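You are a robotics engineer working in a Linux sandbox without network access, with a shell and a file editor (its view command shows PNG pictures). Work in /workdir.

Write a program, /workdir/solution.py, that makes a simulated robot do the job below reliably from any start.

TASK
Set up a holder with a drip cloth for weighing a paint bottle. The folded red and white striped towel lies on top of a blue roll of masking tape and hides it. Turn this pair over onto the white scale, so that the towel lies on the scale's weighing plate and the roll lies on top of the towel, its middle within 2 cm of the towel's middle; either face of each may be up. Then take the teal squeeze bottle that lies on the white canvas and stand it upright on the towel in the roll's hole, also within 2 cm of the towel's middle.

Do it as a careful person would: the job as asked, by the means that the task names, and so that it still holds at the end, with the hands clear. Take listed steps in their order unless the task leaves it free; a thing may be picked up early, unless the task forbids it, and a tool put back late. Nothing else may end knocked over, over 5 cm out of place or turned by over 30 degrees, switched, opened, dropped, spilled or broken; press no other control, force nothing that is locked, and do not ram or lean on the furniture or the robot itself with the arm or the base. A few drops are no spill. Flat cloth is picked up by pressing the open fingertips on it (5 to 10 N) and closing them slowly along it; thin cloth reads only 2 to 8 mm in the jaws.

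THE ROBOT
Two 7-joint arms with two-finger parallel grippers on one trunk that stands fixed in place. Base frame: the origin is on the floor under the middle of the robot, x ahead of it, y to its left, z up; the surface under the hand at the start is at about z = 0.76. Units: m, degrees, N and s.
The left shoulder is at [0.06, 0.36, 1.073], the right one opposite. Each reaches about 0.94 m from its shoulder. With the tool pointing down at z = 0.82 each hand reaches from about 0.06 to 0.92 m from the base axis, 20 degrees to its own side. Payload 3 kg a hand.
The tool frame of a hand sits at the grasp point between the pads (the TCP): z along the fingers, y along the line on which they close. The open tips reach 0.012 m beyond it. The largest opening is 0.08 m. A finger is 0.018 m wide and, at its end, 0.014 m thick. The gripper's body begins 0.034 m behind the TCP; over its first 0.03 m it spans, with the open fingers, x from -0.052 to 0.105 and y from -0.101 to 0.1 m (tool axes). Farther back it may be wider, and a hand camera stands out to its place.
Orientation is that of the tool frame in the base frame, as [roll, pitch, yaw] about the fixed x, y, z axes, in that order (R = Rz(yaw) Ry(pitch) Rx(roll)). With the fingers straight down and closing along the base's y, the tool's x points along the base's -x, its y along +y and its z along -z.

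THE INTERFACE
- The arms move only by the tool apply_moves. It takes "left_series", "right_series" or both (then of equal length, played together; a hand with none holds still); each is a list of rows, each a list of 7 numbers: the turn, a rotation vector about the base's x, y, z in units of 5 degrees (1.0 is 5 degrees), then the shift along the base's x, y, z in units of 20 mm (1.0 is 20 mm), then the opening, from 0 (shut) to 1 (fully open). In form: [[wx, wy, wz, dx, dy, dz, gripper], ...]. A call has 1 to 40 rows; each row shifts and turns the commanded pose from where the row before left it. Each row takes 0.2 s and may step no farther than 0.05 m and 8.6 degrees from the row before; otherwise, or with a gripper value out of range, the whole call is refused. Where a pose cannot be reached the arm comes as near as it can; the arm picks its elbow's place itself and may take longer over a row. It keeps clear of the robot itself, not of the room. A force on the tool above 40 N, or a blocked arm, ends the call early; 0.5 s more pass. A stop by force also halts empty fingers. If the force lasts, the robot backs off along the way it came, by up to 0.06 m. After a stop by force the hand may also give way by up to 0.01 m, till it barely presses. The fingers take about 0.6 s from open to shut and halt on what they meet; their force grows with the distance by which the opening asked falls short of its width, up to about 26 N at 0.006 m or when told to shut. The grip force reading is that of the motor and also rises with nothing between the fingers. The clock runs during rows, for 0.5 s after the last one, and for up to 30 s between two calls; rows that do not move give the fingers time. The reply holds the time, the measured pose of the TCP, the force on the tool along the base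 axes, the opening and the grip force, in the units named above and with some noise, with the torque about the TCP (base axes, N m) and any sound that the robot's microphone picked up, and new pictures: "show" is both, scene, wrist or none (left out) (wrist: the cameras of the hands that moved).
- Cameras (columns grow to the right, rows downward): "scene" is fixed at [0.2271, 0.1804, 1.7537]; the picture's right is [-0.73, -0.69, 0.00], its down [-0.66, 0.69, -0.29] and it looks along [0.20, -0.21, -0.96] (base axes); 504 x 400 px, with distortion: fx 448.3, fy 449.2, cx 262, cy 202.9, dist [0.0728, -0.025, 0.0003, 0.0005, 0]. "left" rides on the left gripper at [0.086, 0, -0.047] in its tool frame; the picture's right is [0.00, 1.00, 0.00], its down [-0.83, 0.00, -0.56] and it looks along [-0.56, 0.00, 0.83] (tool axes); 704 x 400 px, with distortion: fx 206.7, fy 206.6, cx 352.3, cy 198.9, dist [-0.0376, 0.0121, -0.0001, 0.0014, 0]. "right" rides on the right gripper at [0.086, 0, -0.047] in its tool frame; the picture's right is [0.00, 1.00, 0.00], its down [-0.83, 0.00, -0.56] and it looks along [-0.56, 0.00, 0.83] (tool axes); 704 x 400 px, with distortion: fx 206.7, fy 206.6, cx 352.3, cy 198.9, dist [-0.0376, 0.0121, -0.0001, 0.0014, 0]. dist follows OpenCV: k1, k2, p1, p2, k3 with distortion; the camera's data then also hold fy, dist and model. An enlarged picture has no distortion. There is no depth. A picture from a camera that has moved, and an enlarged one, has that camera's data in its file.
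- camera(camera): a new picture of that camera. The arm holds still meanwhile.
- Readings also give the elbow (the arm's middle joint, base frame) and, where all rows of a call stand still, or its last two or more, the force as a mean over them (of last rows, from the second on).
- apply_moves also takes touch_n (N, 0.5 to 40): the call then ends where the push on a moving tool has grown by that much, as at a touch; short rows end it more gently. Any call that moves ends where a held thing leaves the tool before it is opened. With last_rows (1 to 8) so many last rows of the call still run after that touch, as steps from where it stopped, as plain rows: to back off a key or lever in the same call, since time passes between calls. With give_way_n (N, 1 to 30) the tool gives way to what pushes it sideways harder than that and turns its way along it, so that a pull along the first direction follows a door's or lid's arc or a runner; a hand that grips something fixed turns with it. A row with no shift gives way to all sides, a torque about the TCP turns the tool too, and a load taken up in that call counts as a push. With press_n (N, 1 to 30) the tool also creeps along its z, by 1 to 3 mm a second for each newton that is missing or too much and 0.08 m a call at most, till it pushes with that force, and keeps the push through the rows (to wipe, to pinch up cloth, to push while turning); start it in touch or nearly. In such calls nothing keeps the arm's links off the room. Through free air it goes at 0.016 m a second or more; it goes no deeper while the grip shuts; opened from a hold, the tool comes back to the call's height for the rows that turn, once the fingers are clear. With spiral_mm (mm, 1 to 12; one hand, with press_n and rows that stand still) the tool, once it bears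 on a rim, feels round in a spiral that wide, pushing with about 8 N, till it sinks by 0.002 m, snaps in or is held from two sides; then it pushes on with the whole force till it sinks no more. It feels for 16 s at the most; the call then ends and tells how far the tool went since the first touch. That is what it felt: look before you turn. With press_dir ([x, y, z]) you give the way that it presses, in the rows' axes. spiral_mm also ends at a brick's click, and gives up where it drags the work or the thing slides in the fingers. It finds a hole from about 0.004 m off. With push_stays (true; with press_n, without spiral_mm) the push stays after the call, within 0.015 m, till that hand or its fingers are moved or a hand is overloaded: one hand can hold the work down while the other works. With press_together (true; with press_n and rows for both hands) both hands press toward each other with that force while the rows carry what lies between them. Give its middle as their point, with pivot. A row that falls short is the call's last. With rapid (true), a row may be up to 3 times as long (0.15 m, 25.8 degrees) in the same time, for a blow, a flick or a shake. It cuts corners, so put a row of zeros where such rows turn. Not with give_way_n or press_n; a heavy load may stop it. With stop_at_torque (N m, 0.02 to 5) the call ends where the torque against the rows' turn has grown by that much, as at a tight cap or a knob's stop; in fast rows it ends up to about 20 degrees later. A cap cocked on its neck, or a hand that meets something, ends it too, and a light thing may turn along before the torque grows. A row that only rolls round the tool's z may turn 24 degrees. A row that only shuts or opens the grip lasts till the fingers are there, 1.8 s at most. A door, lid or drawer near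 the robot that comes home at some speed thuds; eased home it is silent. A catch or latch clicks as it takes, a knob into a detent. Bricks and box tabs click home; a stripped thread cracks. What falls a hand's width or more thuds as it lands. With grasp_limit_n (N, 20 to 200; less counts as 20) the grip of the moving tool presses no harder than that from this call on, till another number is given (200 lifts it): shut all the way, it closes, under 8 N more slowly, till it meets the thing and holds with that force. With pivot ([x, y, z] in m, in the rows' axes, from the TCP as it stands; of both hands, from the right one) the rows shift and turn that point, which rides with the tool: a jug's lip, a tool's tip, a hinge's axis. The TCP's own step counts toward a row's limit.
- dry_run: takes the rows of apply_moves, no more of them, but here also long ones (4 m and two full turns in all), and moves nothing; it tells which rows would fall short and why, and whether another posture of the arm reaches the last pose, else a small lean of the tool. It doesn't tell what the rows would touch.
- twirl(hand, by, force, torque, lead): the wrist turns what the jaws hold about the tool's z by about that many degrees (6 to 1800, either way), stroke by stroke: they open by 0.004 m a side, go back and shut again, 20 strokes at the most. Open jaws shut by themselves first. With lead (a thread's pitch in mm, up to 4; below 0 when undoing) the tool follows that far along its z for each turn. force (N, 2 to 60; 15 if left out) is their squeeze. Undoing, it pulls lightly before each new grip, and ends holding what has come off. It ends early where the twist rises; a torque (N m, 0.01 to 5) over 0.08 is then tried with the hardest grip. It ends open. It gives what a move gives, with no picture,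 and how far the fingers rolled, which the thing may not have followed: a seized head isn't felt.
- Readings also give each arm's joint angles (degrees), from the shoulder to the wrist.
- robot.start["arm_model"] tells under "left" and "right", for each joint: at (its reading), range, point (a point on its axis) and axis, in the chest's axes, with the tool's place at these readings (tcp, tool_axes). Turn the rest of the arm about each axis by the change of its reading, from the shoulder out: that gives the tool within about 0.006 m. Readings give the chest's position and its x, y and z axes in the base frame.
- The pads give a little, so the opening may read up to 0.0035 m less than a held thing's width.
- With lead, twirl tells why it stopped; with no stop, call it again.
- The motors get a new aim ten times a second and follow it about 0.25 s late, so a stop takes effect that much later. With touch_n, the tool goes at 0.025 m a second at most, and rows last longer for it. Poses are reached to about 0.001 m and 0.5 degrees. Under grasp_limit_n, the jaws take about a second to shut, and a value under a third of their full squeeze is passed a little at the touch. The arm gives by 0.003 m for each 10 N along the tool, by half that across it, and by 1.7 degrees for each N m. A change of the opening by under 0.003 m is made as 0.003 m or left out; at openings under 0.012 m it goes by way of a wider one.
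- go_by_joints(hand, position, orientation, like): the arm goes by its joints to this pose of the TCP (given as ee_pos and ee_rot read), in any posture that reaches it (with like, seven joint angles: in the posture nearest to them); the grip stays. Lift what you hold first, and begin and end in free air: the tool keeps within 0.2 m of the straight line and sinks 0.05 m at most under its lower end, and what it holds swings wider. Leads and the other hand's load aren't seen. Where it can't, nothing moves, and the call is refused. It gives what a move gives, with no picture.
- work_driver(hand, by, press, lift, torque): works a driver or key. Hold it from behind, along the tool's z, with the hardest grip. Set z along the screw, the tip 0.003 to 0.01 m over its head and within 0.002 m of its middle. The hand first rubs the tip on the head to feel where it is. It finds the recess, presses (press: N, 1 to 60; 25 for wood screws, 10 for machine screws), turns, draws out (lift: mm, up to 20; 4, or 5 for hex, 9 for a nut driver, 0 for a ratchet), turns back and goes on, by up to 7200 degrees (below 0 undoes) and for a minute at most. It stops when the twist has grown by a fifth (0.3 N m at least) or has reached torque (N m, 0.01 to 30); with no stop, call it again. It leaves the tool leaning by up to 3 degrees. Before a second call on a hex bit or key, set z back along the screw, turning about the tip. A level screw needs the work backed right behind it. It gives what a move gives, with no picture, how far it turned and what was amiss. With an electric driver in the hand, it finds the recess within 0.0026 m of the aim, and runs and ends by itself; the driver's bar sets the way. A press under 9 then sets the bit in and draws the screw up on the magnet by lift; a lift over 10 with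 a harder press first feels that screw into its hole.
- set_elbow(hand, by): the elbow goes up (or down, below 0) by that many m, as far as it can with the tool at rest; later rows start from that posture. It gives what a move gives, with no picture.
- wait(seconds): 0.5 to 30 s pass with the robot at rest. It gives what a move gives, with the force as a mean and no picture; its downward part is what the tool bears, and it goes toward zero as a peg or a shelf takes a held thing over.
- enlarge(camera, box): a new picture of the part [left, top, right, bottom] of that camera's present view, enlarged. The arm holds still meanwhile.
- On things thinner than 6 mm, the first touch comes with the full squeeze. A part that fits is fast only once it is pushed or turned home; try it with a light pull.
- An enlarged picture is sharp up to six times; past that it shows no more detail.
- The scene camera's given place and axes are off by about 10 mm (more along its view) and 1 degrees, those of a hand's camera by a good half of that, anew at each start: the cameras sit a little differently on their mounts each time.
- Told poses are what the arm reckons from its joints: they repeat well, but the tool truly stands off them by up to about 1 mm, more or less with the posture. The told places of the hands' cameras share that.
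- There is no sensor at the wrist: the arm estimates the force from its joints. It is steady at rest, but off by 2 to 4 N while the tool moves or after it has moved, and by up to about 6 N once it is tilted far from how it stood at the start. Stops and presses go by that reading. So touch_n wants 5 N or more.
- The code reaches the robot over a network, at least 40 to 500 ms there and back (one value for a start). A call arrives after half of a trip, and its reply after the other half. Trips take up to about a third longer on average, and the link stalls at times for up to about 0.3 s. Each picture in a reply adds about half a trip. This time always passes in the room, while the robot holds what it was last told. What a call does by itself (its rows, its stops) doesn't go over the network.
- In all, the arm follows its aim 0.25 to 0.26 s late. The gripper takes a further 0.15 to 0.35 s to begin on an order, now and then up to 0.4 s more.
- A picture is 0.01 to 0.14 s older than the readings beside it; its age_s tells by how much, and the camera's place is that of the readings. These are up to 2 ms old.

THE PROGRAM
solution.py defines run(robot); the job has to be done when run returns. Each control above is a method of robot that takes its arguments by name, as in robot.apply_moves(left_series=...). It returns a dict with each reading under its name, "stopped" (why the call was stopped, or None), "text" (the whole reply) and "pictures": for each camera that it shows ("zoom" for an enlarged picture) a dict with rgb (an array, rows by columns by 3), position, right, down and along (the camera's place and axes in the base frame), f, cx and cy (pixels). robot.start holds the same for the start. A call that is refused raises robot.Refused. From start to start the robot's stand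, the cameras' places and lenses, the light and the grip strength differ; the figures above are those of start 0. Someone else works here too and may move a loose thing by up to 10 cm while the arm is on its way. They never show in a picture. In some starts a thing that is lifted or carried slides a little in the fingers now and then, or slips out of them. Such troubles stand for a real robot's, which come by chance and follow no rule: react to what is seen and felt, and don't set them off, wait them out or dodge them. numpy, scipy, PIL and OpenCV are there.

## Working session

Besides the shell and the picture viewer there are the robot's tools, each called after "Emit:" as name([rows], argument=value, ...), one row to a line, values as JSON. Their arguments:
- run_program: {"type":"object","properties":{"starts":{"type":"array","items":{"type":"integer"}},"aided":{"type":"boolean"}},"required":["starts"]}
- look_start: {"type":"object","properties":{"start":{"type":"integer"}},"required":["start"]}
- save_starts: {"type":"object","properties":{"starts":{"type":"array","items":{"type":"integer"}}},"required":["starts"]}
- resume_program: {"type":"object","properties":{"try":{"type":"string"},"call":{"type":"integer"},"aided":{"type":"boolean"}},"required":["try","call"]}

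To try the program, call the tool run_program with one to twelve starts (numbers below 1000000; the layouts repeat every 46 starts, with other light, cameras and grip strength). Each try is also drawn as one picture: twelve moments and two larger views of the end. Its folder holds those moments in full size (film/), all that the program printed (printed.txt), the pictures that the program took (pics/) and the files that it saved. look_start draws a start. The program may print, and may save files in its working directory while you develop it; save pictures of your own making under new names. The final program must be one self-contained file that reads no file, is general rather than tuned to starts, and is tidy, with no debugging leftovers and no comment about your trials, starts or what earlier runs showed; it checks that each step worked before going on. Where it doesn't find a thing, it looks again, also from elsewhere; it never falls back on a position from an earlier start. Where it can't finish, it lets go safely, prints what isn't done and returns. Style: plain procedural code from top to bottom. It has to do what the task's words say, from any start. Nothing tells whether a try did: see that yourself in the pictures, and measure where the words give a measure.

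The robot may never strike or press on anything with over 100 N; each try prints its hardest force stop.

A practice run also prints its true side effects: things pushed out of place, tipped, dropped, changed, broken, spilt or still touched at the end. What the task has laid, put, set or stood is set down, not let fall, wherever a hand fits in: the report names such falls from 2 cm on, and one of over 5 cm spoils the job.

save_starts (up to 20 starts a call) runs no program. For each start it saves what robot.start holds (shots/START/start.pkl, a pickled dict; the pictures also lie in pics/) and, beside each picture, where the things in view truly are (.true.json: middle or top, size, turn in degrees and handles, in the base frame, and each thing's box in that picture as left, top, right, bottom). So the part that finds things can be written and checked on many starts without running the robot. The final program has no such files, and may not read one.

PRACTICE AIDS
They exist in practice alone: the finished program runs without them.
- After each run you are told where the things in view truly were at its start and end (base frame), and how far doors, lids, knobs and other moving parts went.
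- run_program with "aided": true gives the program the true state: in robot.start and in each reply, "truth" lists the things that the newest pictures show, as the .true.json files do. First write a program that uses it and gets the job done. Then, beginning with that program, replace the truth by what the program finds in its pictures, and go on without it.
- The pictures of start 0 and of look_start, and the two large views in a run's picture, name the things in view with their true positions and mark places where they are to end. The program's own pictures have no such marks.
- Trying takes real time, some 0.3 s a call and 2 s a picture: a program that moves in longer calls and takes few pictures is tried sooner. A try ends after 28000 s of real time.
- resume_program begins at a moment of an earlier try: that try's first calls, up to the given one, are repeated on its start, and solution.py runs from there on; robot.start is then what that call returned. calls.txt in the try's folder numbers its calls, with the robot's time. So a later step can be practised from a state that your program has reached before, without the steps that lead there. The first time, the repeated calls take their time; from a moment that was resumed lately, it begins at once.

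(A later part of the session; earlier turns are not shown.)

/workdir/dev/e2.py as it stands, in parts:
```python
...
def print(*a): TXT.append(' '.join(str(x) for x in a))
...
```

Emit:
run_program(starts=[0,1,3,5,6,7,8,10], aided=true)

```text
start 0: the program ran to its end; ended at 131 s after 82 calls; force stops 0; side effects: none; picture: runs/012_start0/film.png
truly, at the start (base frame, m): folded tea towel middle [0.35, 0.15, 0.793], turned -90.0 degrees; white paint scale pan top [0.365, -0.102, 0.778], turned 0.0 degrees; teal paint bottle middle [0.774, 0.092, 0.87], turned -91.0 degrees; white paint scale middle [0.365, -0.12, 0.769], turned 0.0 degrees; white paint scale tare button middle [0.413, -0.199, 0.779], slid to -0.0 (shut 0.0, open 0.002); green paint bottle middle [0.773, -0.041, 0.87], turned -91.0 degrees; dark blue paint bottle middle [0.776, -0.091, 0.87], turned -92.0 degrees; cream paint bottle middle [0.774, 0.003, 0.87], turned -91.0 degrees; stand cup middle [0.738, 0.423, 0.786], turned -80.0 degrees; green paint bottle cap middle [0.83, -0.042, 0.87], turned -91.0 degrees; dark blue paint bottle cap middle [0.833, -0.092, 0.87], turned -92.0 degrees; cream paint bottle cap middle [0.831, 0.002, 0.87], turned -91.0 degrees; green paint bottle nozzle middle [0.848, -0.043, 0.87], turned to 0.0 degrees (shut 0.0, open 180.0); dark blue paint bottle nozzle middle [0.851, -0.093, 0.87], turned to 0.0 degrees (shut 0.0, open 180.0); cream paint bottle nozzle middle [0.85, 0.002, 0.87], turned to 0.0 degrees (shut 0.0, open 180.0); teal paint bottle cap middle [0.831, 0.091, 0.87], turned -91.0 degrees
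truly, at the end (base frame, m): folded tea towel middle [0.364, -0.098, 0.786], turned -90.0 degrees; masking tape middle [0.364, -0.098, 0.807], turned -90.0 degrees; teal paint bottle middle [0.368, -0.099, 0.855], turned -101.0 degrees; teal paint bottle nozzle middle [0.368, -0.099, 0.931], turned to 0.0 degrees (shut 0.0, open 180.0); teal paint bottle cap middle [0.368, -0.099, 0.912], turned -101.0 degrees; white paint scale middle [0.365, -0.12, 0.769], turned 0.0 degrees; white paint scale tare button middle [0.413, -0.199, 0.779], slid to -0.0 (shut 0.0, open 0.002); paint cup middle [0.66, -0.575, 0.816], turned -70.0 degrees; stand cup middle [0.737, -0.425, 0.786], turned -10.0 degrees; paint stirrer middle [0.68, -0.665, 0.762], turned -8.0 degrees
truly, parts that move: white paint scale tare button slides from 0 (shut) to 2 (open) mm: -0 at the start, -0 to -0 on the way, -0 at the end; green paint bottle nozzle turns from 0 (shut) to 180 (open) degrees: 0 at the start, 0 to 0 on the way, 0 at the end; dark blue paint bottle nozzle turns from 0 (shut) to 180 (open) degrees: 0 at the start, 0 to 0 on the way, 0 at the end; cream paint bottle nozzle turns from 0 (shut) to 180 (open) degrees: 0 at the start, 0 to 0 on the way, 0 at the end; teal paint bottle nozzle turns from 0 (shut) to 180 (open) degrees: 0 at the start, 0 to 0 on the way, 0 at the end

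start 1: the program ran to its end; ended at 128 s after 82 calls; force stops 0; side effects: none; picture: runs/012_start1/film.png
truly, at the start (base frame, m): folded tea towel middle [0.4, 0.2, 0.793], turned -90.0 degrees; white paint scale pan top [0.415, -0.052, 0.778], turned 0.0 degrees; teal paint bottle middle [0.824, 0.142, 0.87], turned -91.0 degrees; white paint scale tare button middle [0.463, -0.149, 0.779], slid to -0.0 (shut 0.0, open 0.002); white paint scale middle [0.415, -0.07, 0.769], turned 0.0 degrees; dark blue paint bottle middle [0.826, -0.041, 0.87], turned -92.0 degrees; stand cup middle [0.788, 0.473, 0.786], turned -80.0 degrees; green paint bottle middle [0.823, 0.009, 0.87], turned -91.0 degrees; cream paint bottle middle [0.824, 0.053, 0.87], turned -91.0 degrees; dark blue paint bottle cap middle [0.883, -0.042, 0.87], turned -92.0 degrees; green paint bottle cap middle [0.88, 0.008, 0.87], turned -91.0 degrees; cream paint bottle cap middle [0.881, 0.052, 0.87], turned -91.0 degrees; dark blue paint bottle nozzle middle [0.901, -0.043, 0.87], turned to 0.0 degrees (shut 0.0, open 180.0); green paint bottle nozzle middle [0.898, 0.007, 0.87], turned to 0.0 degrees (shut 0.0, open 180.0)
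truly, at the end (base frame, m): folded tea towel middle [0.415, -0.047, 0.786], turned -90.0 degrees; white paint scale pan top [0.415, -0.052, 0.778], turned 0.0 degrees; masking tape middle [0.415, -0.047, 0.807], turned -90.0 degrees; teal paint bottle middle [0.412, -0.048, 0.855], turned -102.0 degrees; teal paint bottle nozzle middle [0.412, -0.048, 0.931], turned to 0.0 degrees (shut 0.0, open 180.0); teal paint bottle cap middle [0.412, -0.048, 0.912], turned -102.0 degrees; white paint scale middle [0.415, -0.07, 0.769], turned 0.0 degrees; white paint scale tare button middle [0.463, -0.149, 0.779], slid to -0.0 (shut 0.0, open 0.002); paint cup middle [0.71, -0.525, 0.816], turned -70.0 degrees; stand cup middle [0.787, -0.375, 0.786], turned -10.0 degrees; paint stirrer middle [0.73, -0.615, 0.762], turned -8.0 degrees
truly, parts that move: white paint scale tare button slides from 0 (shut) to 2 (open) mm: -0 at the start, -0 to -0 on the way, -0 at the end; dark blue paint bottle nozzle turns from 0 (shut) to 180 (open) degrees: 0 at the start, 0 to 0 on the way, 0 at the end; green paint bottle nozzle turns from 0 (shut) to 180 (open) degrees: 0 at the start, 0 to 0 on the way, 0 at the end; teal paint bottle nozzle turns from 0 (shut) to 180 (open) degrees: 0 at the start, 0 to 0 on the way, 0 at the end; cream paint bottle nozzle turns from 0 (shut) to 180 (open) degrees: 0 at the start, 0 to 0 on the way, 0 at the end

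start 3: the program ran to its end; ended at 116 s after 82 calls; force stops 0; side effects: none; picture: runs/012_start3/film.png
truly, at the start (base frame, m): folded tea towel middle [0.4, 0.1, 0.793], turned -90.0 degrees; white paint scale pan top [0.415, -0.152, 0.778], turned 0.0 degrees; teal paint bottle middle [0.824, 0.042, 0.87], turned -91.0 degrees; white paint scale tare button middle [0.463, -0.249, 0.779], slid to -0.0 (shut 0.0, open 0.002); dark blue paint bottle middle [0.826, -0.141, 0.87], turned -92.0 degrees; white paint scale middle [0.415, -0.17, 0.769], turned 0.0 degrees; green paint bottle middle [0.823, -0.091, 0.87], turned -91.0 degrees; cream paint bottle middle [0.824, -0.047, 0.87], turned -91.0 degrees; dark blue paint bottle cap middle [0.883, -0.142, 0.87], turned -92.0 degrees; green paint bottle cap middle [0.88, -0.092, 0.87], turned -91.0 degrees; dark blue paint bottle nozzle middle [0.901, -0.143, 0.87], turned to 0.0 degrees (shut 0.0, open 180.0); green paint bottle nozzle middle [0.898, -0.093, 0.87], turned to 0.0 degrees (shut 0.0, open 180.0); cream paint bottle cap middle [0.881, -0.048, 0.87], turned -91.0 degrees; stand cup middle [0.788, 0.373, 0.786], turned -80.0 degrees; cream paint bottle nozzle middle [0.899, -0.048, 0.87], turned to 0.0 degrees (shut 0.0, open 180.0); stand cup middle [0.787, -0.475, 0.786], turned -10.0 degrees
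truly, at the end (base frame, m): folded tea towel middle [0.415, -0.144, 0.786], turned -91.0 degrees; masking tape middle [0.415, -0.144, 0.807], turned -90.0 degrees; teal paint bottle middle [0.419, -0.145, 0.855], turned -100.0 degrees; teal paint bottle nozzle middle [0.419, -0.145, 0.931], turned to 0.0 degrees (shut 0.0, open 180.0); teal paint bottle cap middle [0.419, -0.145, 0.912], turned -100.0 degrees; white paint scale middle [0.415, -0.17, 0.769], turned 0.0 degrees; white paint scale tare button middle [0.463, -0.249, 0.779], slid to -0.0 (shut 0.0, open 0.002); paint cup middle [0.71, -0.625, 0.816], turned -70.0 degrees; stand cup middle [0.787, -0.475, 0.786], turned -10.0 degrees
truly, parts that move: white paint scale tare button slides from 0 (shut) to 2 (open) mm: -0 at the start, -0 to -0 on the way, -0 at the end; dark blue paint bottle nozzle turns from 0 (shut) to 180 (open) degrees: 0 at the start, 0 to 0 on the way, 0 at the end; green paint bottle nozzle turns from 0 (shut) to 180 (open) degrees: 0 at the start, 0 to 0 on the way, 0 at the end; cream paint bottle nozzle turns from 0 (shut) to 180 (open) degrees: 0 at the start, 0 to 0 on the way, 0 at the end; teal paint bottle nozzle turns from 0 (shut) to 180 (open) degrees: 0 at the start, 0 to 0 on the way, 0 at the end

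start 5: the program ran to its end; ended at 120 s after 82 calls; force stops 0; side effects: none; picture: runs/012_start5/film.png
truly, at the start (base frame, m): folded tea towel middle [0.35, 0.15, 0.793], turned -90.0 degrees; white paint scale pan top [0.365, -0.102, 0.778], turned 0.0 degrees; teal paint bottle middle [0.774, 0.092, 0.87], turned -91.0 degrees; dark blue paint bottle middle [0.776, -0.09, 0.87], turned -92.0 degrees; green paint bottle middle [0.773, -0.041, 0.87], turned -91.0 degrees; cream paint bottle middle [0.774, 0.003, 0.87], turned -91.0 degrees; dark blue paint bottle cap middle [0.833, -0.092, 0.87], turned -92.0 degrees; green paint bottle cap middle [0.83, -0.042, 0.87], turned -91.0 degrees; dark blue paint bottle nozzle middle [0.851, -0.093, 0.87], turned to 0.0 degrees (shut 0.0, open 180.0); green paint bottle nozzle middle [0.848, -0.042, 0.87], turned to 0.0 degrees (shut 0.0, open 180.0); cream paint bottle cap middle [0.831, 0.002, 0.87], turned -91.0 degrees; cream paint bottle nozzle middle [0.85, 0.002, 0.87], turned to 0.0 degrees (shut 0.0, open 180.0); canvas middle [0.85, 0.0, 0.83], turned -90.0 degrees; teal paint bottle cap middle [0.831, 0.091, 0.87], turned -91.0 degrees; teal paint bottle nozzle middle [0.849, 0.09, 0.87], turned to 0.0 degrees (shut 0.0, open 180.0); white paint scale tare button middle [0.414, -0.199, 0.779], slid to -0.0 (shut 0.0, open 0.002)
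truly, at the end (base frame, m): folded tea towel middle [0.366, -0.094, 0.786], turned -90.0 degrees; white paint scale pan top [0.365, -0.102, 0.778], turned 0.0 degrees; masking tape middle [0.366, -0.093, 0.807], turned -91.0 degrees; teal paint bottle middle [0.37, -0.094, 0.855], turned -100.0 degrees; teal paint bottle nozzle middle [0.37, -0.094, 0.931], turned to 0.0 degrees (shut 0.0, open 180.0); teal paint bottle cap middle [0.37, -0.094, 0.912], turned -100.0 degrees; white paint scale middle [0.365, -0.12, 0.769], turned 0.0 degrees; white paint scale tare button middle [0.414, -0.199, 0.779], slid to -0.0 (shut 0.0, open 0.002); paint cup middle [0.66, -0.575, 0.816], turned -70.0 degrees; stand cup middle [0.738, -0.424, 0.786], turned -10.0 degrees; paint stirrer middle [0.68, -0.665, 0.762], turned -8.0 degrees
truly, parts that move: dark blue paint bottle nozzle turns from 0 (shut) to 180 (open) degrees: 0 at the start, 0 to 0 on the way, 0 at the end; green paint bottle nozzle turns from 0 (shut) to 180 (open) degrees: 0 at the start, 0 to 0 on the way, 0 at the end; cream paint bottle nozzle turns from 0 (shut) to 180 (open) degrees: 0 at the start, 0 to 0 on the way, 0 at the end; teal paint bottle nozzle turns from 0 (shut) to 180 (open) degrees: 0 at the start, 0 to 0 on the way, 0 at the end; white paint scale tare button slides from 0 (shut) to 2 (open) mm: -0 at the start, -0 to -0 on the way, -0 at the end

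start 6: the program ran to its end; ended at 116 s after 82 calls; force stops 0; side effects: none; picture: runs/012_start6/film.png
truly, at the start (base frame, m): folded tea towel middle [0.4, 0.2, 0.793], turned -90.0 degrees; white paint scale pan top [0.415, -0.052, 0.778], turned 0.0 degrees; teal paint bottle middle [0.824, 0.142, 0.87], turned -91.0 degrees; white paint scale tare button middle [0.463, -0.149, 0.779], slid to -0.0 (shut 0.0, open 0.002); white paint scale middle [0.415, -0.07, 0.769], turned 0.0 degrees; stand cup middle [0.788, 0.473, 0.786], turned -80.0 degrees; dark blue paint bottle middle [0.826, -0.041, 0.87], turned -92.0 degrees; green paint bottle middle [0.823, 0.009, 0.87], turned -91.0 degrees; cream paint bottle middle [0.824, 0.053, 0.87], turned -91.0 degrees; dark blue paint bottle cap middle [0.883, -0.042, 0.87], turned -92.0 degrees; green paint bottle cap middle [0.88, 0.008, 0.87], turned -91.0 degrees
truly, at the end (base frame, m): folded tea towel middle [0.415, -0.043, 0.786], turned -90.0 degrees; white paint scale pan top [0.415, -0.052, 0.778], turned 0.0 degrees; masking tape middle [0.415, -0.042, 0.807], turned -90.0 degrees; teal paint bottle middle [0.418, -0.043, 0.855], turned -101.0 degrees; teal paint bottle nozzle middle [0.418, -0.043, 0.931], turned to 0.0 degrees (shut 0.0, open 180.0); teal paint bottle cap middle [0.418, -0.043, 0.912], turned -101.0 degrees; white paint scale middle [0.415, -0.07, 0.769], turned 0.0 degrees; white paint scale tare button middle [0.463, -0.149, 0.779], slid to -0.0 (shut 0.0, open 0.002); paint cup middle [0.71, -0.525, 0.816], turned -70.0 degrees; stand cup middle [0.787, -0.375, 0.786], turned -10.0 degrees; paint stirrer middle [0.73, -0.615, 0.762], turned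 -8.0 degrees
truly, parts that move: white paint scale tare button slides from 0 (shut) to 2 (open) mm: -0 at the start, -0 to -0 on the way, -0 at the end; green paint bottle nozzle turns from 0 (shut) to 180 (open) degrees: 0 at the start, 0 to 0 on the way, 0 at the end; teal paint bottle nozzle turns from 0 (shut) to 180 (open) degrees: 0 at the start, 0 to 0 on the way, 0 at the end; cream paint bottle nozzle turns from 0 (shut) to 180 (open) degrees: 0 at the start, 0 to 0 on the way, 0 at the end; dark blue paint bottle nozzle turns from 0 (shut) to 180 (open) degrees: 0 at the start, 0 to 0 on the way, 0 at the end

start 7: the program ran to its end; ended at 136 s after 82 calls; force stops 0; side effects: none; picture: runs/012_start7/film.png
truly, at the start (base frame, m): folded tea towel middle [0.45, 0.15, 0.793], turned -90.0 degrees; white paint scale pan top [0.465, -0.102, 0.778], turned 0.0 degrees; teal paint bottle middle [0.874, 0.092, 0.87], turned -91.0 degrees; white paint scale middle [0.465, -0.12, 0.769], turned 0.0 degrees; white paint scale tare button middle [0.513, -0.199, 0.779], slid to -0.0 (shut 0.0, open 0.002); green paint bottle middle [0.873, -0.041, 0.87], turned -91.0 degrees; stand cup middle [0.838, 0.423, 0.786], turned -80.0 degrees; dark blue paint bottle middle [0.876, -0.091, 0.87], turned -92.0 degrees; cream paint bottle middle [0.874, 0.003, 0.87], turned -91.0 degrees
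truly, at the end (base frame, m): folded tea towel middle [0.498, -0.352, 0.768], turned -79.0 degrees; white paint scale pan top [0.487, -0.133, 0.778], turned 2.0 degrees; masking tape middle [0.475, -0.223, 0.79], turned -93.0 degrees; teal paint bottle middle [0.482, -0.226, 0.839], turned -99.0 degrees; teal paint bottle nozzle middle [0.482, -0.226, 0.914], turned to 0.0 degrees (shut 0.0, open 180.0); teal paint bottle cap middle [0.482, -0.226, 0.896], turned -99.0 degrees; white paint scale middle [0.488, -0.151, 0.769], turned 2.0 degrees; white paint scale tare button middle [0.539, -0.228, 0.779], slid to -0.0 (shut 0.0, open 0.002); paint cup middle [0.76, -0.575, 0.816], turned -70.0 degrees; stand cup middle [0.837, -0.425, 0.786], turned -10.0 degrees
truly, parts that move: white paint scale tare button slides from 0 (shut) to 2 (open) mm: -0 at the start, -0 to -0 on the way, -0 at the end; green paint bottle nozzle turns from 0 (shut) to 180 (open) degrees: 0 at the start, 0 to 0 on the way, 0 at the end; cream paint bottle nozzle turns from 0 (shut) to 180 (open) degrees: 0 at the start, 0 to 0 on the way, 0 at the end; teal paint bottle nozzle turns from 0 (shut) to 180 (open) degrees: 0 at the start, 0 to 0 on the way, 0 at the end; dark blue paint bottle nozzle turns from 0 (shut) to 180 (open) degrees: 0 at the start, 0 to 0 on the way, 0 at the end

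start 8: the program ran to its end; ended at 148 s after 82 calls; force stops 0; side effects: none; picture: runs/012_start8/film.png
truly, at the start (base frame, m): folded tea towel middle [0.4, 0.1, 0.793], turned -90.0 degrees; white paint scale pan top [0.415, -0.152, 0.778], turned 0.0 degrees; teal paint bottle middle [0.824, 0.042, 0.87], turned -91.0 degrees; white paint scale middle [0.415, -0.17, 0.769], turned 0.0 degrees; white paint scale tare button middle [0.463, -0.249, 0.779], slid to -0.0 (shut 0.0, open 0.002); green paint bottle middle [0.823, -0.091, 0.87], turned -91.0 degrees; dark blue paint bottle middle [0.826, -0.141, 0.87], turned -92.0 degrees; stand cup middle [0.788, 0.373, 0.786], turned -80.0 degrees; cream paint bottle middle [0.824, -0.047, 0.87], turned -91.0 degrees; green paint bottle cap middle [0.88, -0.092, 0.87], turned -91.0 degrees; dark blue paint bottle cap middle [0.883, -0.142, 0.87], turned -92.0 degrees; cream paint bottle cap middle [0.881, -0.048, 0.87], turned -91.0 degrees; teal paint bottle cap middle [0.881, 0.041, 0.87], turned -91.0 degrees; green paint bottle nozzle middle [0.898, -0.093, 0.87], turned to 0.0 degrees (shut 0.0, open 180.0); dark blue paint bottle nozzle middle [0.901, -0.143, 0.87], turned to 0.0 degrees (shut 0.0, open 180.0); cream paint bottle nozzle middle [0.899, -0.048, 0.87], turned to 0.0 degrees (shut 0.0, open 180.0)
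truly, at the end (base frame, m): folded tea towel middle [0.415, -0.148, 0.786], turned -90.0 degrees; masking tape middle [0.415, -0.148, 0.807], turned -91.0 degrees; teal paint bottle middle [0.417, -0.149, 0.855], turned -100.0 degrees; teal paint bottle nozzle middle [0.417, -0.149, 0.931], turned to 0.0 degrees (shut 0.0, open 180.0); teal paint bottle cap middle [0.417, -0.149, 0.912], turned -100.0 degrees; white paint scale middle [0.415, -0.17, 0.769], turned 0.0 degrees; white paint scale tare button middle [0.463, -0.249, 0.779], slid to -0.0 (shut 0.0, open 0.002); paint cup middle [0.71, -0.625, 0.816], turned -70.0 degrees; stand cup middle [0.787, -0.475, 0.786], turned -10.0 degrees
truly, parts that move: white paint scale tare button slides from 0 (shut) to 2 (open) mm: -0 at the start, -0 to -0 on the way, -0 at the end; green paint bottle nozzle turns from 0 (shut) to 180 (open) degrees: 0 at the start, 0 to 0 on the way, 0 at the end; dark blue paint bottle nozzle turns from 0 (shut) to 180 (open) degrees: 0 at the start, 0 to 0 on the way, 0 at the end; cream paint bottle nozzle turns from 0 (shut) to 180 (open) degrees: 0 at the start, 0 to 0 on the way, 0 at the end; teal paint bottle nozzle turns from 0 (shut) to 180 (open) degrees: 0 at the start, 0 to 0 on the way, 0 at the end

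start 10: the program ran to its end; ended at 116 s after 82 calls; force stops 0; side effects: none; picture: runs/012_start10/film.png
truly, at the start (base frame, m): folded tea towel middle [0.35, 0.15, 0.793], turned -90.0 degrees; white paint scale pan top [0.365, -0.102, 0.778], turned 0.0 degrees; teal paint bottle middle [0.774, 0.092, 0.87], turned -91.0 degrees; white paint scale tare button middle [0.413, -0.199, 0.779], slid to -0.0 (shut 0.0, open 0.002); white paint scale middle [0.365, -0.12, 0.769], turned 0.0 degrees; dark blue paint bottle middle [0.776, -0.091, 0.87], turned -92.0 degrees; green paint bottle middle [0.773, -0.041, 0.87], turned -91.0 degrees; cream paint bottle middle [0.774, 0.003, 0.87], turned -91.0 degrees; dark blue paint bottle cap middle [0.833, -0.092, 0.87], turned -92.0 degrees; green paint bottle cap middle [0.83, -0.042, 0.87], turned -91.0 degrees; dark blue paint bottle nozzle middle [0.851, -0.093, 0.87], turned to 0.0 degrees (shut 0.0, open 180.0); green paint bottle nozzle middle [0.848, -0.043, 0.87], turned to 0.0 degrees (shut 0.0, open 180.0); cream paint bottle cap middle [0.831, 0.002, 0.87], turned -91.0 degrees; cream paint bottle nozzle middle [0.85, 0.002, 0.87], turned to 0.0 degrees (shut 0.0, open 180.0); canvas middle [0.85, 0.0, 0.83], turned -90.0 degrees; teal paint bottle cap middle [0.831, 0.091, 0.87], turned -91.0 degrees
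truly, at the end (base frame, m): folded tea towel middle [0.365, -0.096, 0.786], turned -90.0 degrees; white paint scale pan top [0.365, -0.102, 0.778], turned 0.0 degrees; masking tape middle [0.365, -0.096, 0.807], turned -91.0 degrees; teal paint bottle middle [0.369, -0.097, 0.855], turned -100.0 degrees; teal paint bottle nozzle middle [0.369, -0.097, 0.931], turned to 0.0 degrees (shut 0.0, open 180.0); teal paint bottle cap middle [0.369, -0.097, 0.912], turned -100.0 degrees; white paint scale middle [0.365, -0.12, 0.769], turned 0.0 degrees; white paint scale tare button middle [0.413, -0.199, 0.779], slid to -0.0 (shut 0.0, open 0.002); paint cup middle [0.66, -0.575, 0.816], turned -70.0 degrees; stand cup middle [0.737, -0.425, 0.786], turned -10.0 degrees; paint stirrer middle [0.68, -0.665, 0.762], turned -8.0 degrees
truly, parts that move: white paint scale tare button slides from 0 (shut) to 2 (open) mm: -0 at the start, -0 to -0 on the way, -0 at the end; dark blue paint bottle nozzle turns from 0 (shut) to 180 (open) degrees: 0 at the start, 0 to 0 on the way, 0 at the end; green paint bottle nozzle turns from 0 (shut) to 180 (open) degrees: 0 at the start, 0 to 0 on the way, 0 at the end; cream paint bottle nozzle turns from 0 (shut) to 180 (open) degrees: 0 at the start, 0 to 0 on the way, 0 at the end; teal paint bottle nozzle turns from 0 (shut) to 180 (open) degrees: 0 at the start, 0 to 0 on the way, 0 at the end
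```

```bash
cd /workdir; ls runs/012_start7; for s in 0 1 3 5 6 8 10; do echo == $s; grep -h stopped runs/012_start$s/log.txt | grep -v "as much as" | cut -c1-330; done; echo; cut -c1-260 runs/012_start7/log.txt | sed 's/err \[[^]]*\]//; s/ q \[[^]]*\]//' | head -50 | grep -v teal
```

```text
calls.txt
film
film.png
log.pkl
log.txt
pics
printed.txt
solution.py
== 0
== 1
== 3
== 5
== 6
== 8
== 10

  T start folded tea towel [0.45, 0.15, 0.793] -90.0 0
  T start white paint scale [0.465, -0.12, 0.769] 0.0 0
t=3.5 L [0.4698, 0.049, 1.0202] [-1.7, 0.8, 4.3] R [0.4607, -0.4205, 1.0007] [0.8, 0.0, 0.3] None
  T A folded tea towel [0.45, 0.15, 0.793] -90.0 0
  T A white paint scale [0.465, -0.12, 0.769] 0.0 0
  T A masking tape [0.45, 0.15, 0.772] -90.0 0
left t=7.6 at [0.4206 0.0303 0.9997]  0.3 deg F [0.8, 1.3, 2.7] gap 0.0799 0.0 None
  T B folded tea towel [0.45, 0.15, 0.793] -90.0 0
  T B masking tape [0.45, 0.15, 0.772] -90.0 0
  T B white paint scale [0.465, -0.12, 0.769] 0.0 0
left t=11.5 at [0.4503 0.0299 1.    ]  0.1 deg F [-1.1, 1.8, 1.7] gap 0.0799 0.1 None
  T C folded tea towel [0.45, 0.15, 0.793] -90.0 0
  T C masking tape [0.45, 0.15, 0.772] -90.0 0
  T C white paint scale [0.465, -0.12, 0.769] 0.0 0
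left t=15.1 at [0.4507 0.0997 1.0003]  0.5 deg F [-1.4, 0.2, 2.6] gap 0.0799 0.1 None
left t=18.8 at [0.4998 0.1505 0.9296]  0.4 deg F [-2.1, 0.9, 5.3] gap 0.0799 0.1 None
  T towel_near folded tea towel [0.45, 0.15, 0.793] -90.0 0
  T towel_near masking tape [0.45, 0.15, 0.772] -90.0 0
  T towel_near white paint scale [0.465, -0.12, 0.769] 0.0 0
left t=21.5 at [0.4501 0.2329 0.8828]  0.2 deg F [-1.0, 1.0, 2.6] gap 0.0799 0.1 None
left t=23.2 at [0.4493 0.2346 0.8118]  0.4 deg F [-2.0, -0.2, 2.8] gap 0.0799 0.1 None
  T towel_pre folded tea towel [0.45, 0.15, 0.793] -90.0 0
  T towel_pre masking tape [0.45, 0.15, 0.772] -90.0 0
  T towel_pre white paint scale [0.465, -0.12, 0.769] 0.0 0
left t=25.1 at [0.4504 0.1999 0.8118]  0.4 deg F [-0.9, 4.4, 3.0] gap 0.0799 0.1 None
left t=29.8 at [0.4499 0.1896 0.8696]  0.5 deg F [-0.8, 1.9, 0.5] gap 0.0176 20.0 None
left t=31.7 at [0.4521 0.1692 0.9454]  0.2 deg F [-1.1, 1.0, 0.2] gap 0.0174 19.2 None
left t=35.6 at [ 0.4644 -0.1315  0.9458]  0.4 deg F [-2.1, 0.3, 3.3] gap 0.0172 19.1 None
  T towel_over folded tea towel [0.463, -0.157, 0.878] -92.0 74
  T towel_over masking tape [0.45, 0.15, 0.772] -90.0 0
  T towel_over white paint scale [0.465, -0.12, 0.769] 0.0 0
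left t=37.7 at [ 0.4659 -0.1352  0.9222]  0.4 deg F [-1.1, 0.8, 2.6] gap 0.0172 19.6 None
left t=39.2 at [ 0.4644 -0.1054  0.9142]  0.2 deg F [0.8, 1.8, 2.1] gap 0.0172 18.9 None
left t=40.9 at [ 0.4655 -0.075   0.893 ]  0.3 deg F [-0.8, 1.5, 2.2] gap 0.0172 19.0 None
left t=42.9 at [ 0.4645 -0.0493  0.8597]  0.4 deg F [-2.9, 0.7, 5.0] gap 0.0171 18.7 None
left t=44.6 at [ 0.4652 -0.0378  0.8244]  0.4 deg F [-1.3, 1.3, 3.3] gap 0.0171 19.1 None
left t=46.5 at [ 0.4649 -0.0373  0.8244]  0.0 deg F [-0.7, 1.4, 2.7] gap 0.0402 0.0 None
left t=48.4 at [ 0.4656 -0.009   0.8198]  0.2 deg F [0.5, 0.3, 4.4] gap 0.04 0.0 None
left t=50.1 at [0.4845 0.0174 0.9006]  0.3 deg F [-0.6, -0.3, 1.1] gap 0.04 0.0 None
left t=51.8 at [ 0.515  -0.0114  0.9695]  0.4 deg F [-0.4, 3.1, 3.9] gap 0.0799 0.1 None
  T laid folded tea towel [0.464, -0.095, 0.786] -90.0 0
  T laid masking tape [0.45, 0.15, 0.772] -90.0 0
```

View /workdir/runs/012_start7/film.png

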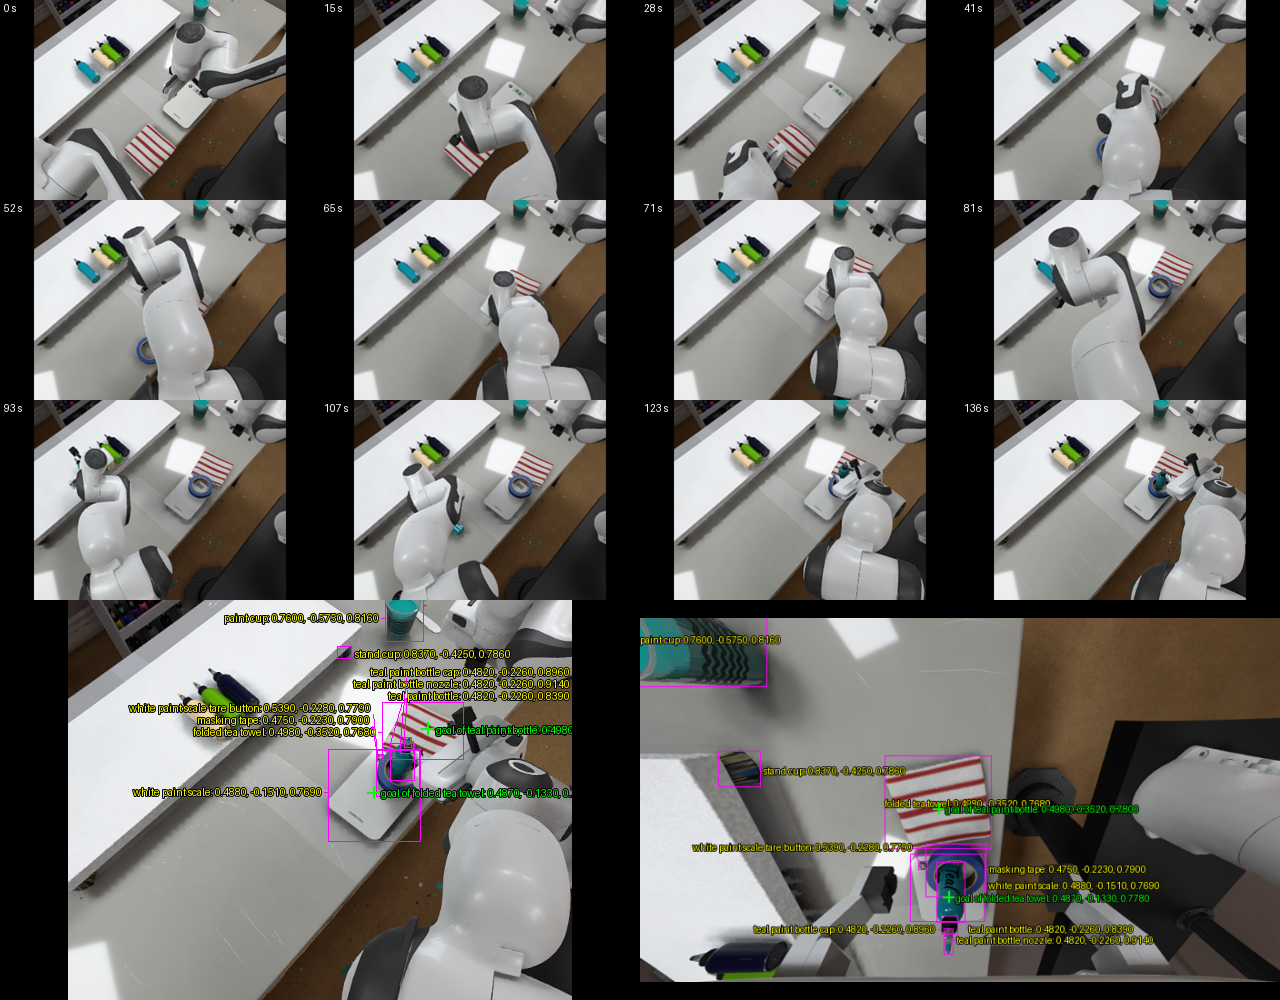

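```bash
cd /workdir; cut -c1-200 runs/012_start7/log.txt | sed 's/err \[[^]]*\]//; s/ q \[[^]]*\]//' | sed -n '58,80p' | grep -v teal; cat > dev/ds.py <<'E'
import pickle,cv2,numpy as np,glob
def load(run):
    L=pickle.load(open(f'/workdir/runs/{run}/log.pkl','rb'))
    for e in L: e['pic']['rgb']=cv2.imdecode(e['pic']['rgb'],1)
    return L
def mont(ims,cols,sc=1,out='/workdir/m.png'):
    ims=[cv2.resize(i,None,fx=sc,fy=sc,interpolation=cv2.INTER_AREA) for i in ims]
    H=max(i.shape[0] for i in ims);W=max(i.shape[1] for i in ims)
    M=np.zeros(((len(ims)+cols-1)//cols*H,cols*W,3),np.uint8)
    for k,i in enumerate(ims): M[k//cols*H:k//cols*H+i.shape[0],k%cols*W:k%cols*W+i.shape[1]]=i
    cv2.imwrite(out,M[:,:,::-1])
def lab(im,t):
    im=im.copy(); cv2.putText(im,t,(5,22),0,0.7,(255,255,0),2); return im
E
python3 -c "
import sys; sys.path.insert(0,'dev')
from ds import *
ims=[]
for r in ['012_start7','012_start8']:
    ims+=[lab(e['pic']['rgb'],r[4:]+' '+e['tag']) for e in load(r) if e['tag'] in('roll_pre','roll_held','roll_over') and e['cam']=='left']
mont(ims,3,0.7)
"; grep -h "roll_held mask\|roll_over mask" runs/012_*/log.txt
```

```text
  T roll_pre folded tea towel [0.464, -0.095, 0.786] -90.0 0
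  T roll_pre masking tape [0.45, 0.15, 0.772] -90.0 0
  T roll_pre white paint scale [0.465, -0.12, 0.769] 0.0 0
left t=58.2 at [0.45  0.197 0.777]  0.0 deg F [1.8, 1.9, 3.1] gap 0.056 0.1 None
left t=60.0 at [0.4494 0.1978 0.7763]  0.1 deg F [1.6, 2.3, 3.0] gap 0.0188 21.4 None
left t=61.5 at [0.45   0.1969 0.824 ]  0.2 deg F [0.2, 2.7, 1.3] gap 0.0188 21.0 None
  T roll_held folded tea towel [0.464, -0.095, 0.786] -90.0 0
  T roll_held masking tape [0.45, 0.15, 0.82] -91.0 0
  T roll_held white paint scale [0.465, -0.12, 0.769] 0.0 0
left t=64.8 at [ 0.4642 -0.0485  0.8234]  0.0 deg F [-3.0, 3.5, 2.3] gap 0.0195 21.6 None
  T roll_over folded tea towel [0.479, -0.225, 0.778] -78.0 11
  T roll_over masking tape [0.464, -0.093, 0.802] -92.0 9
  T roll_over white paint scale [0.465, -0.121, 0.769] 0.0 0
left t=68.9 at [ 0.4782 -0.1772  0.8152]  0.3 deg F [-2.0, 4.3, 1.3] gap 0.0188 21.0 None
left t=70.5 at [ 0.4793 -0.1775  0.8144]  0.1 deg F [-2.2, 1.9, 3.2] gap 0.0188 20.8 stopped in row 5 (left hand): the force on the tool ch
left t=72.8 at [ 0.4793 -0.1775  0.8145]  0.1 deg F [-0.2, 1.6, 3.4] gap 0.0398 0.0 None
left t=74.0 at [ 0.4791 -0.1782  0.8693]  0.0 deg F [-0.5, 1.2, 2.5] gap 0.0398 0.0 None
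left t=76.0 at [ 0.5257 -0.221   0.945 ]  1.4 deg F [-0.2, 1.8, 4.0] gap 0.0797 0.0 None
  T roll_laid folded tea towel [0.498, -0.352, 0.768] -79.0 0
  T roll_laid masking tape [0.475, -0.223, 0.79] -93.0 0
  T roll_held masking tape [0.35, 0.148, 0.821] -90.0 0
  T roll_over masking tape [0.364, -0.098, 0.821] -90.0 0
  T roll_held masking tape [0.399, 0.199, 0.821] -90.0 0
  T roll_over masking tape [0.415, -0.048, 0.821] -90.0 0
  T roll_held masking tape [0.35, 0.15, 0.821] -90.0 0
  T roll_over masking tape [0.364, -0.096, 0.821] -91.0 0
  T roll_held masking tape [0.4, 0.101, 0.82] -90.0 0
  T roll_over masking tape [0.415, -0.144, 0.82] -90.0 0
  T roll_held masking tape [0.35, 0.152, 0.82] -91.0 0
  T roll_over masking tape [0.366, -0.093, 0.82] -91.0 0
  T roll_held masking tape [0.4, 0.202, 0.821] -90.0 0
  T roll_over masking tape [0.415, -0.044, 0.82] -90.0 0
  T roll_held masking tape [0.45, 0.15, 0.82] -91.0 0
  T roll_over masking tape [0.464, -0.093, 0.802] -92.0 9
  T roll_held masking tape [0.399, 0.1, 0.82] -91.0 0
  T roll_over masking tape [0.415, -0.147, 0.82] -91.0 0
```

View /workdir/m.png

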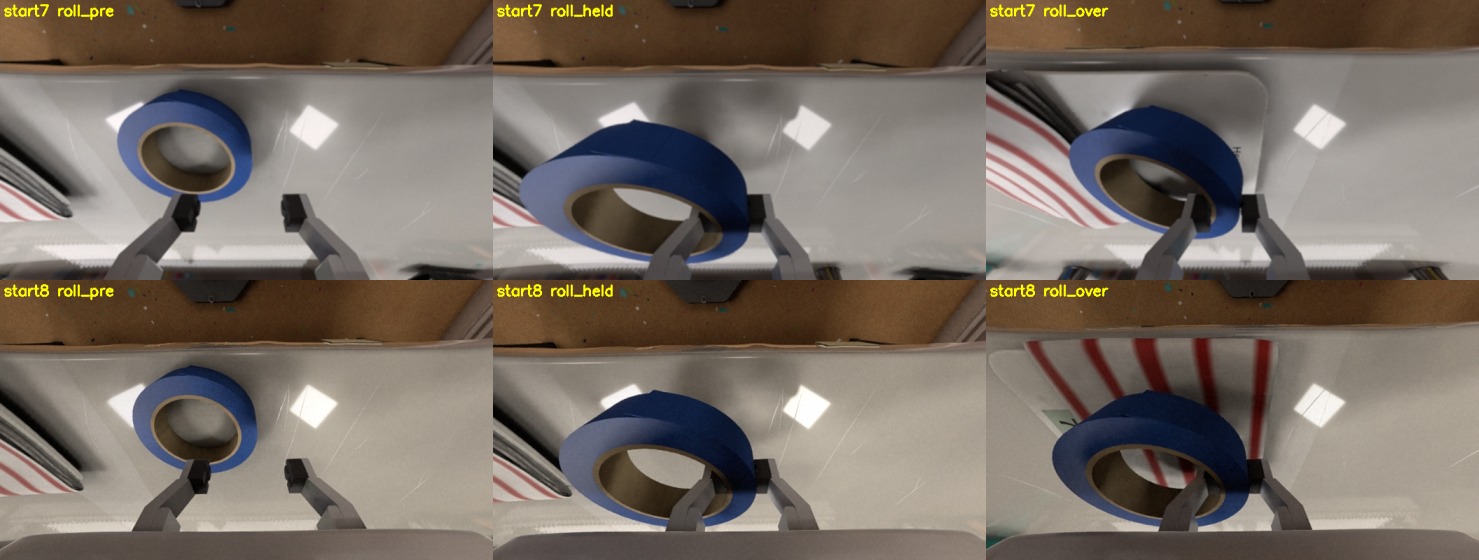

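```bash
cd /workdir; python3 -c "
import sys; sys.path.insert(0,'dev')
from ds import *
ims=[lab(e['pic']['rgb'],e['tag']+' '+e['cam']) for e in load('012_start6') if (e['tag'],e['cam']) not in [('roll_pre','left'),('roll_held','left'),('roll_over','left'),('roll_laid','right'),('laid','right')]]
print(len(ims)); mont(ims,4,0.62)
"
```

```text
22
```

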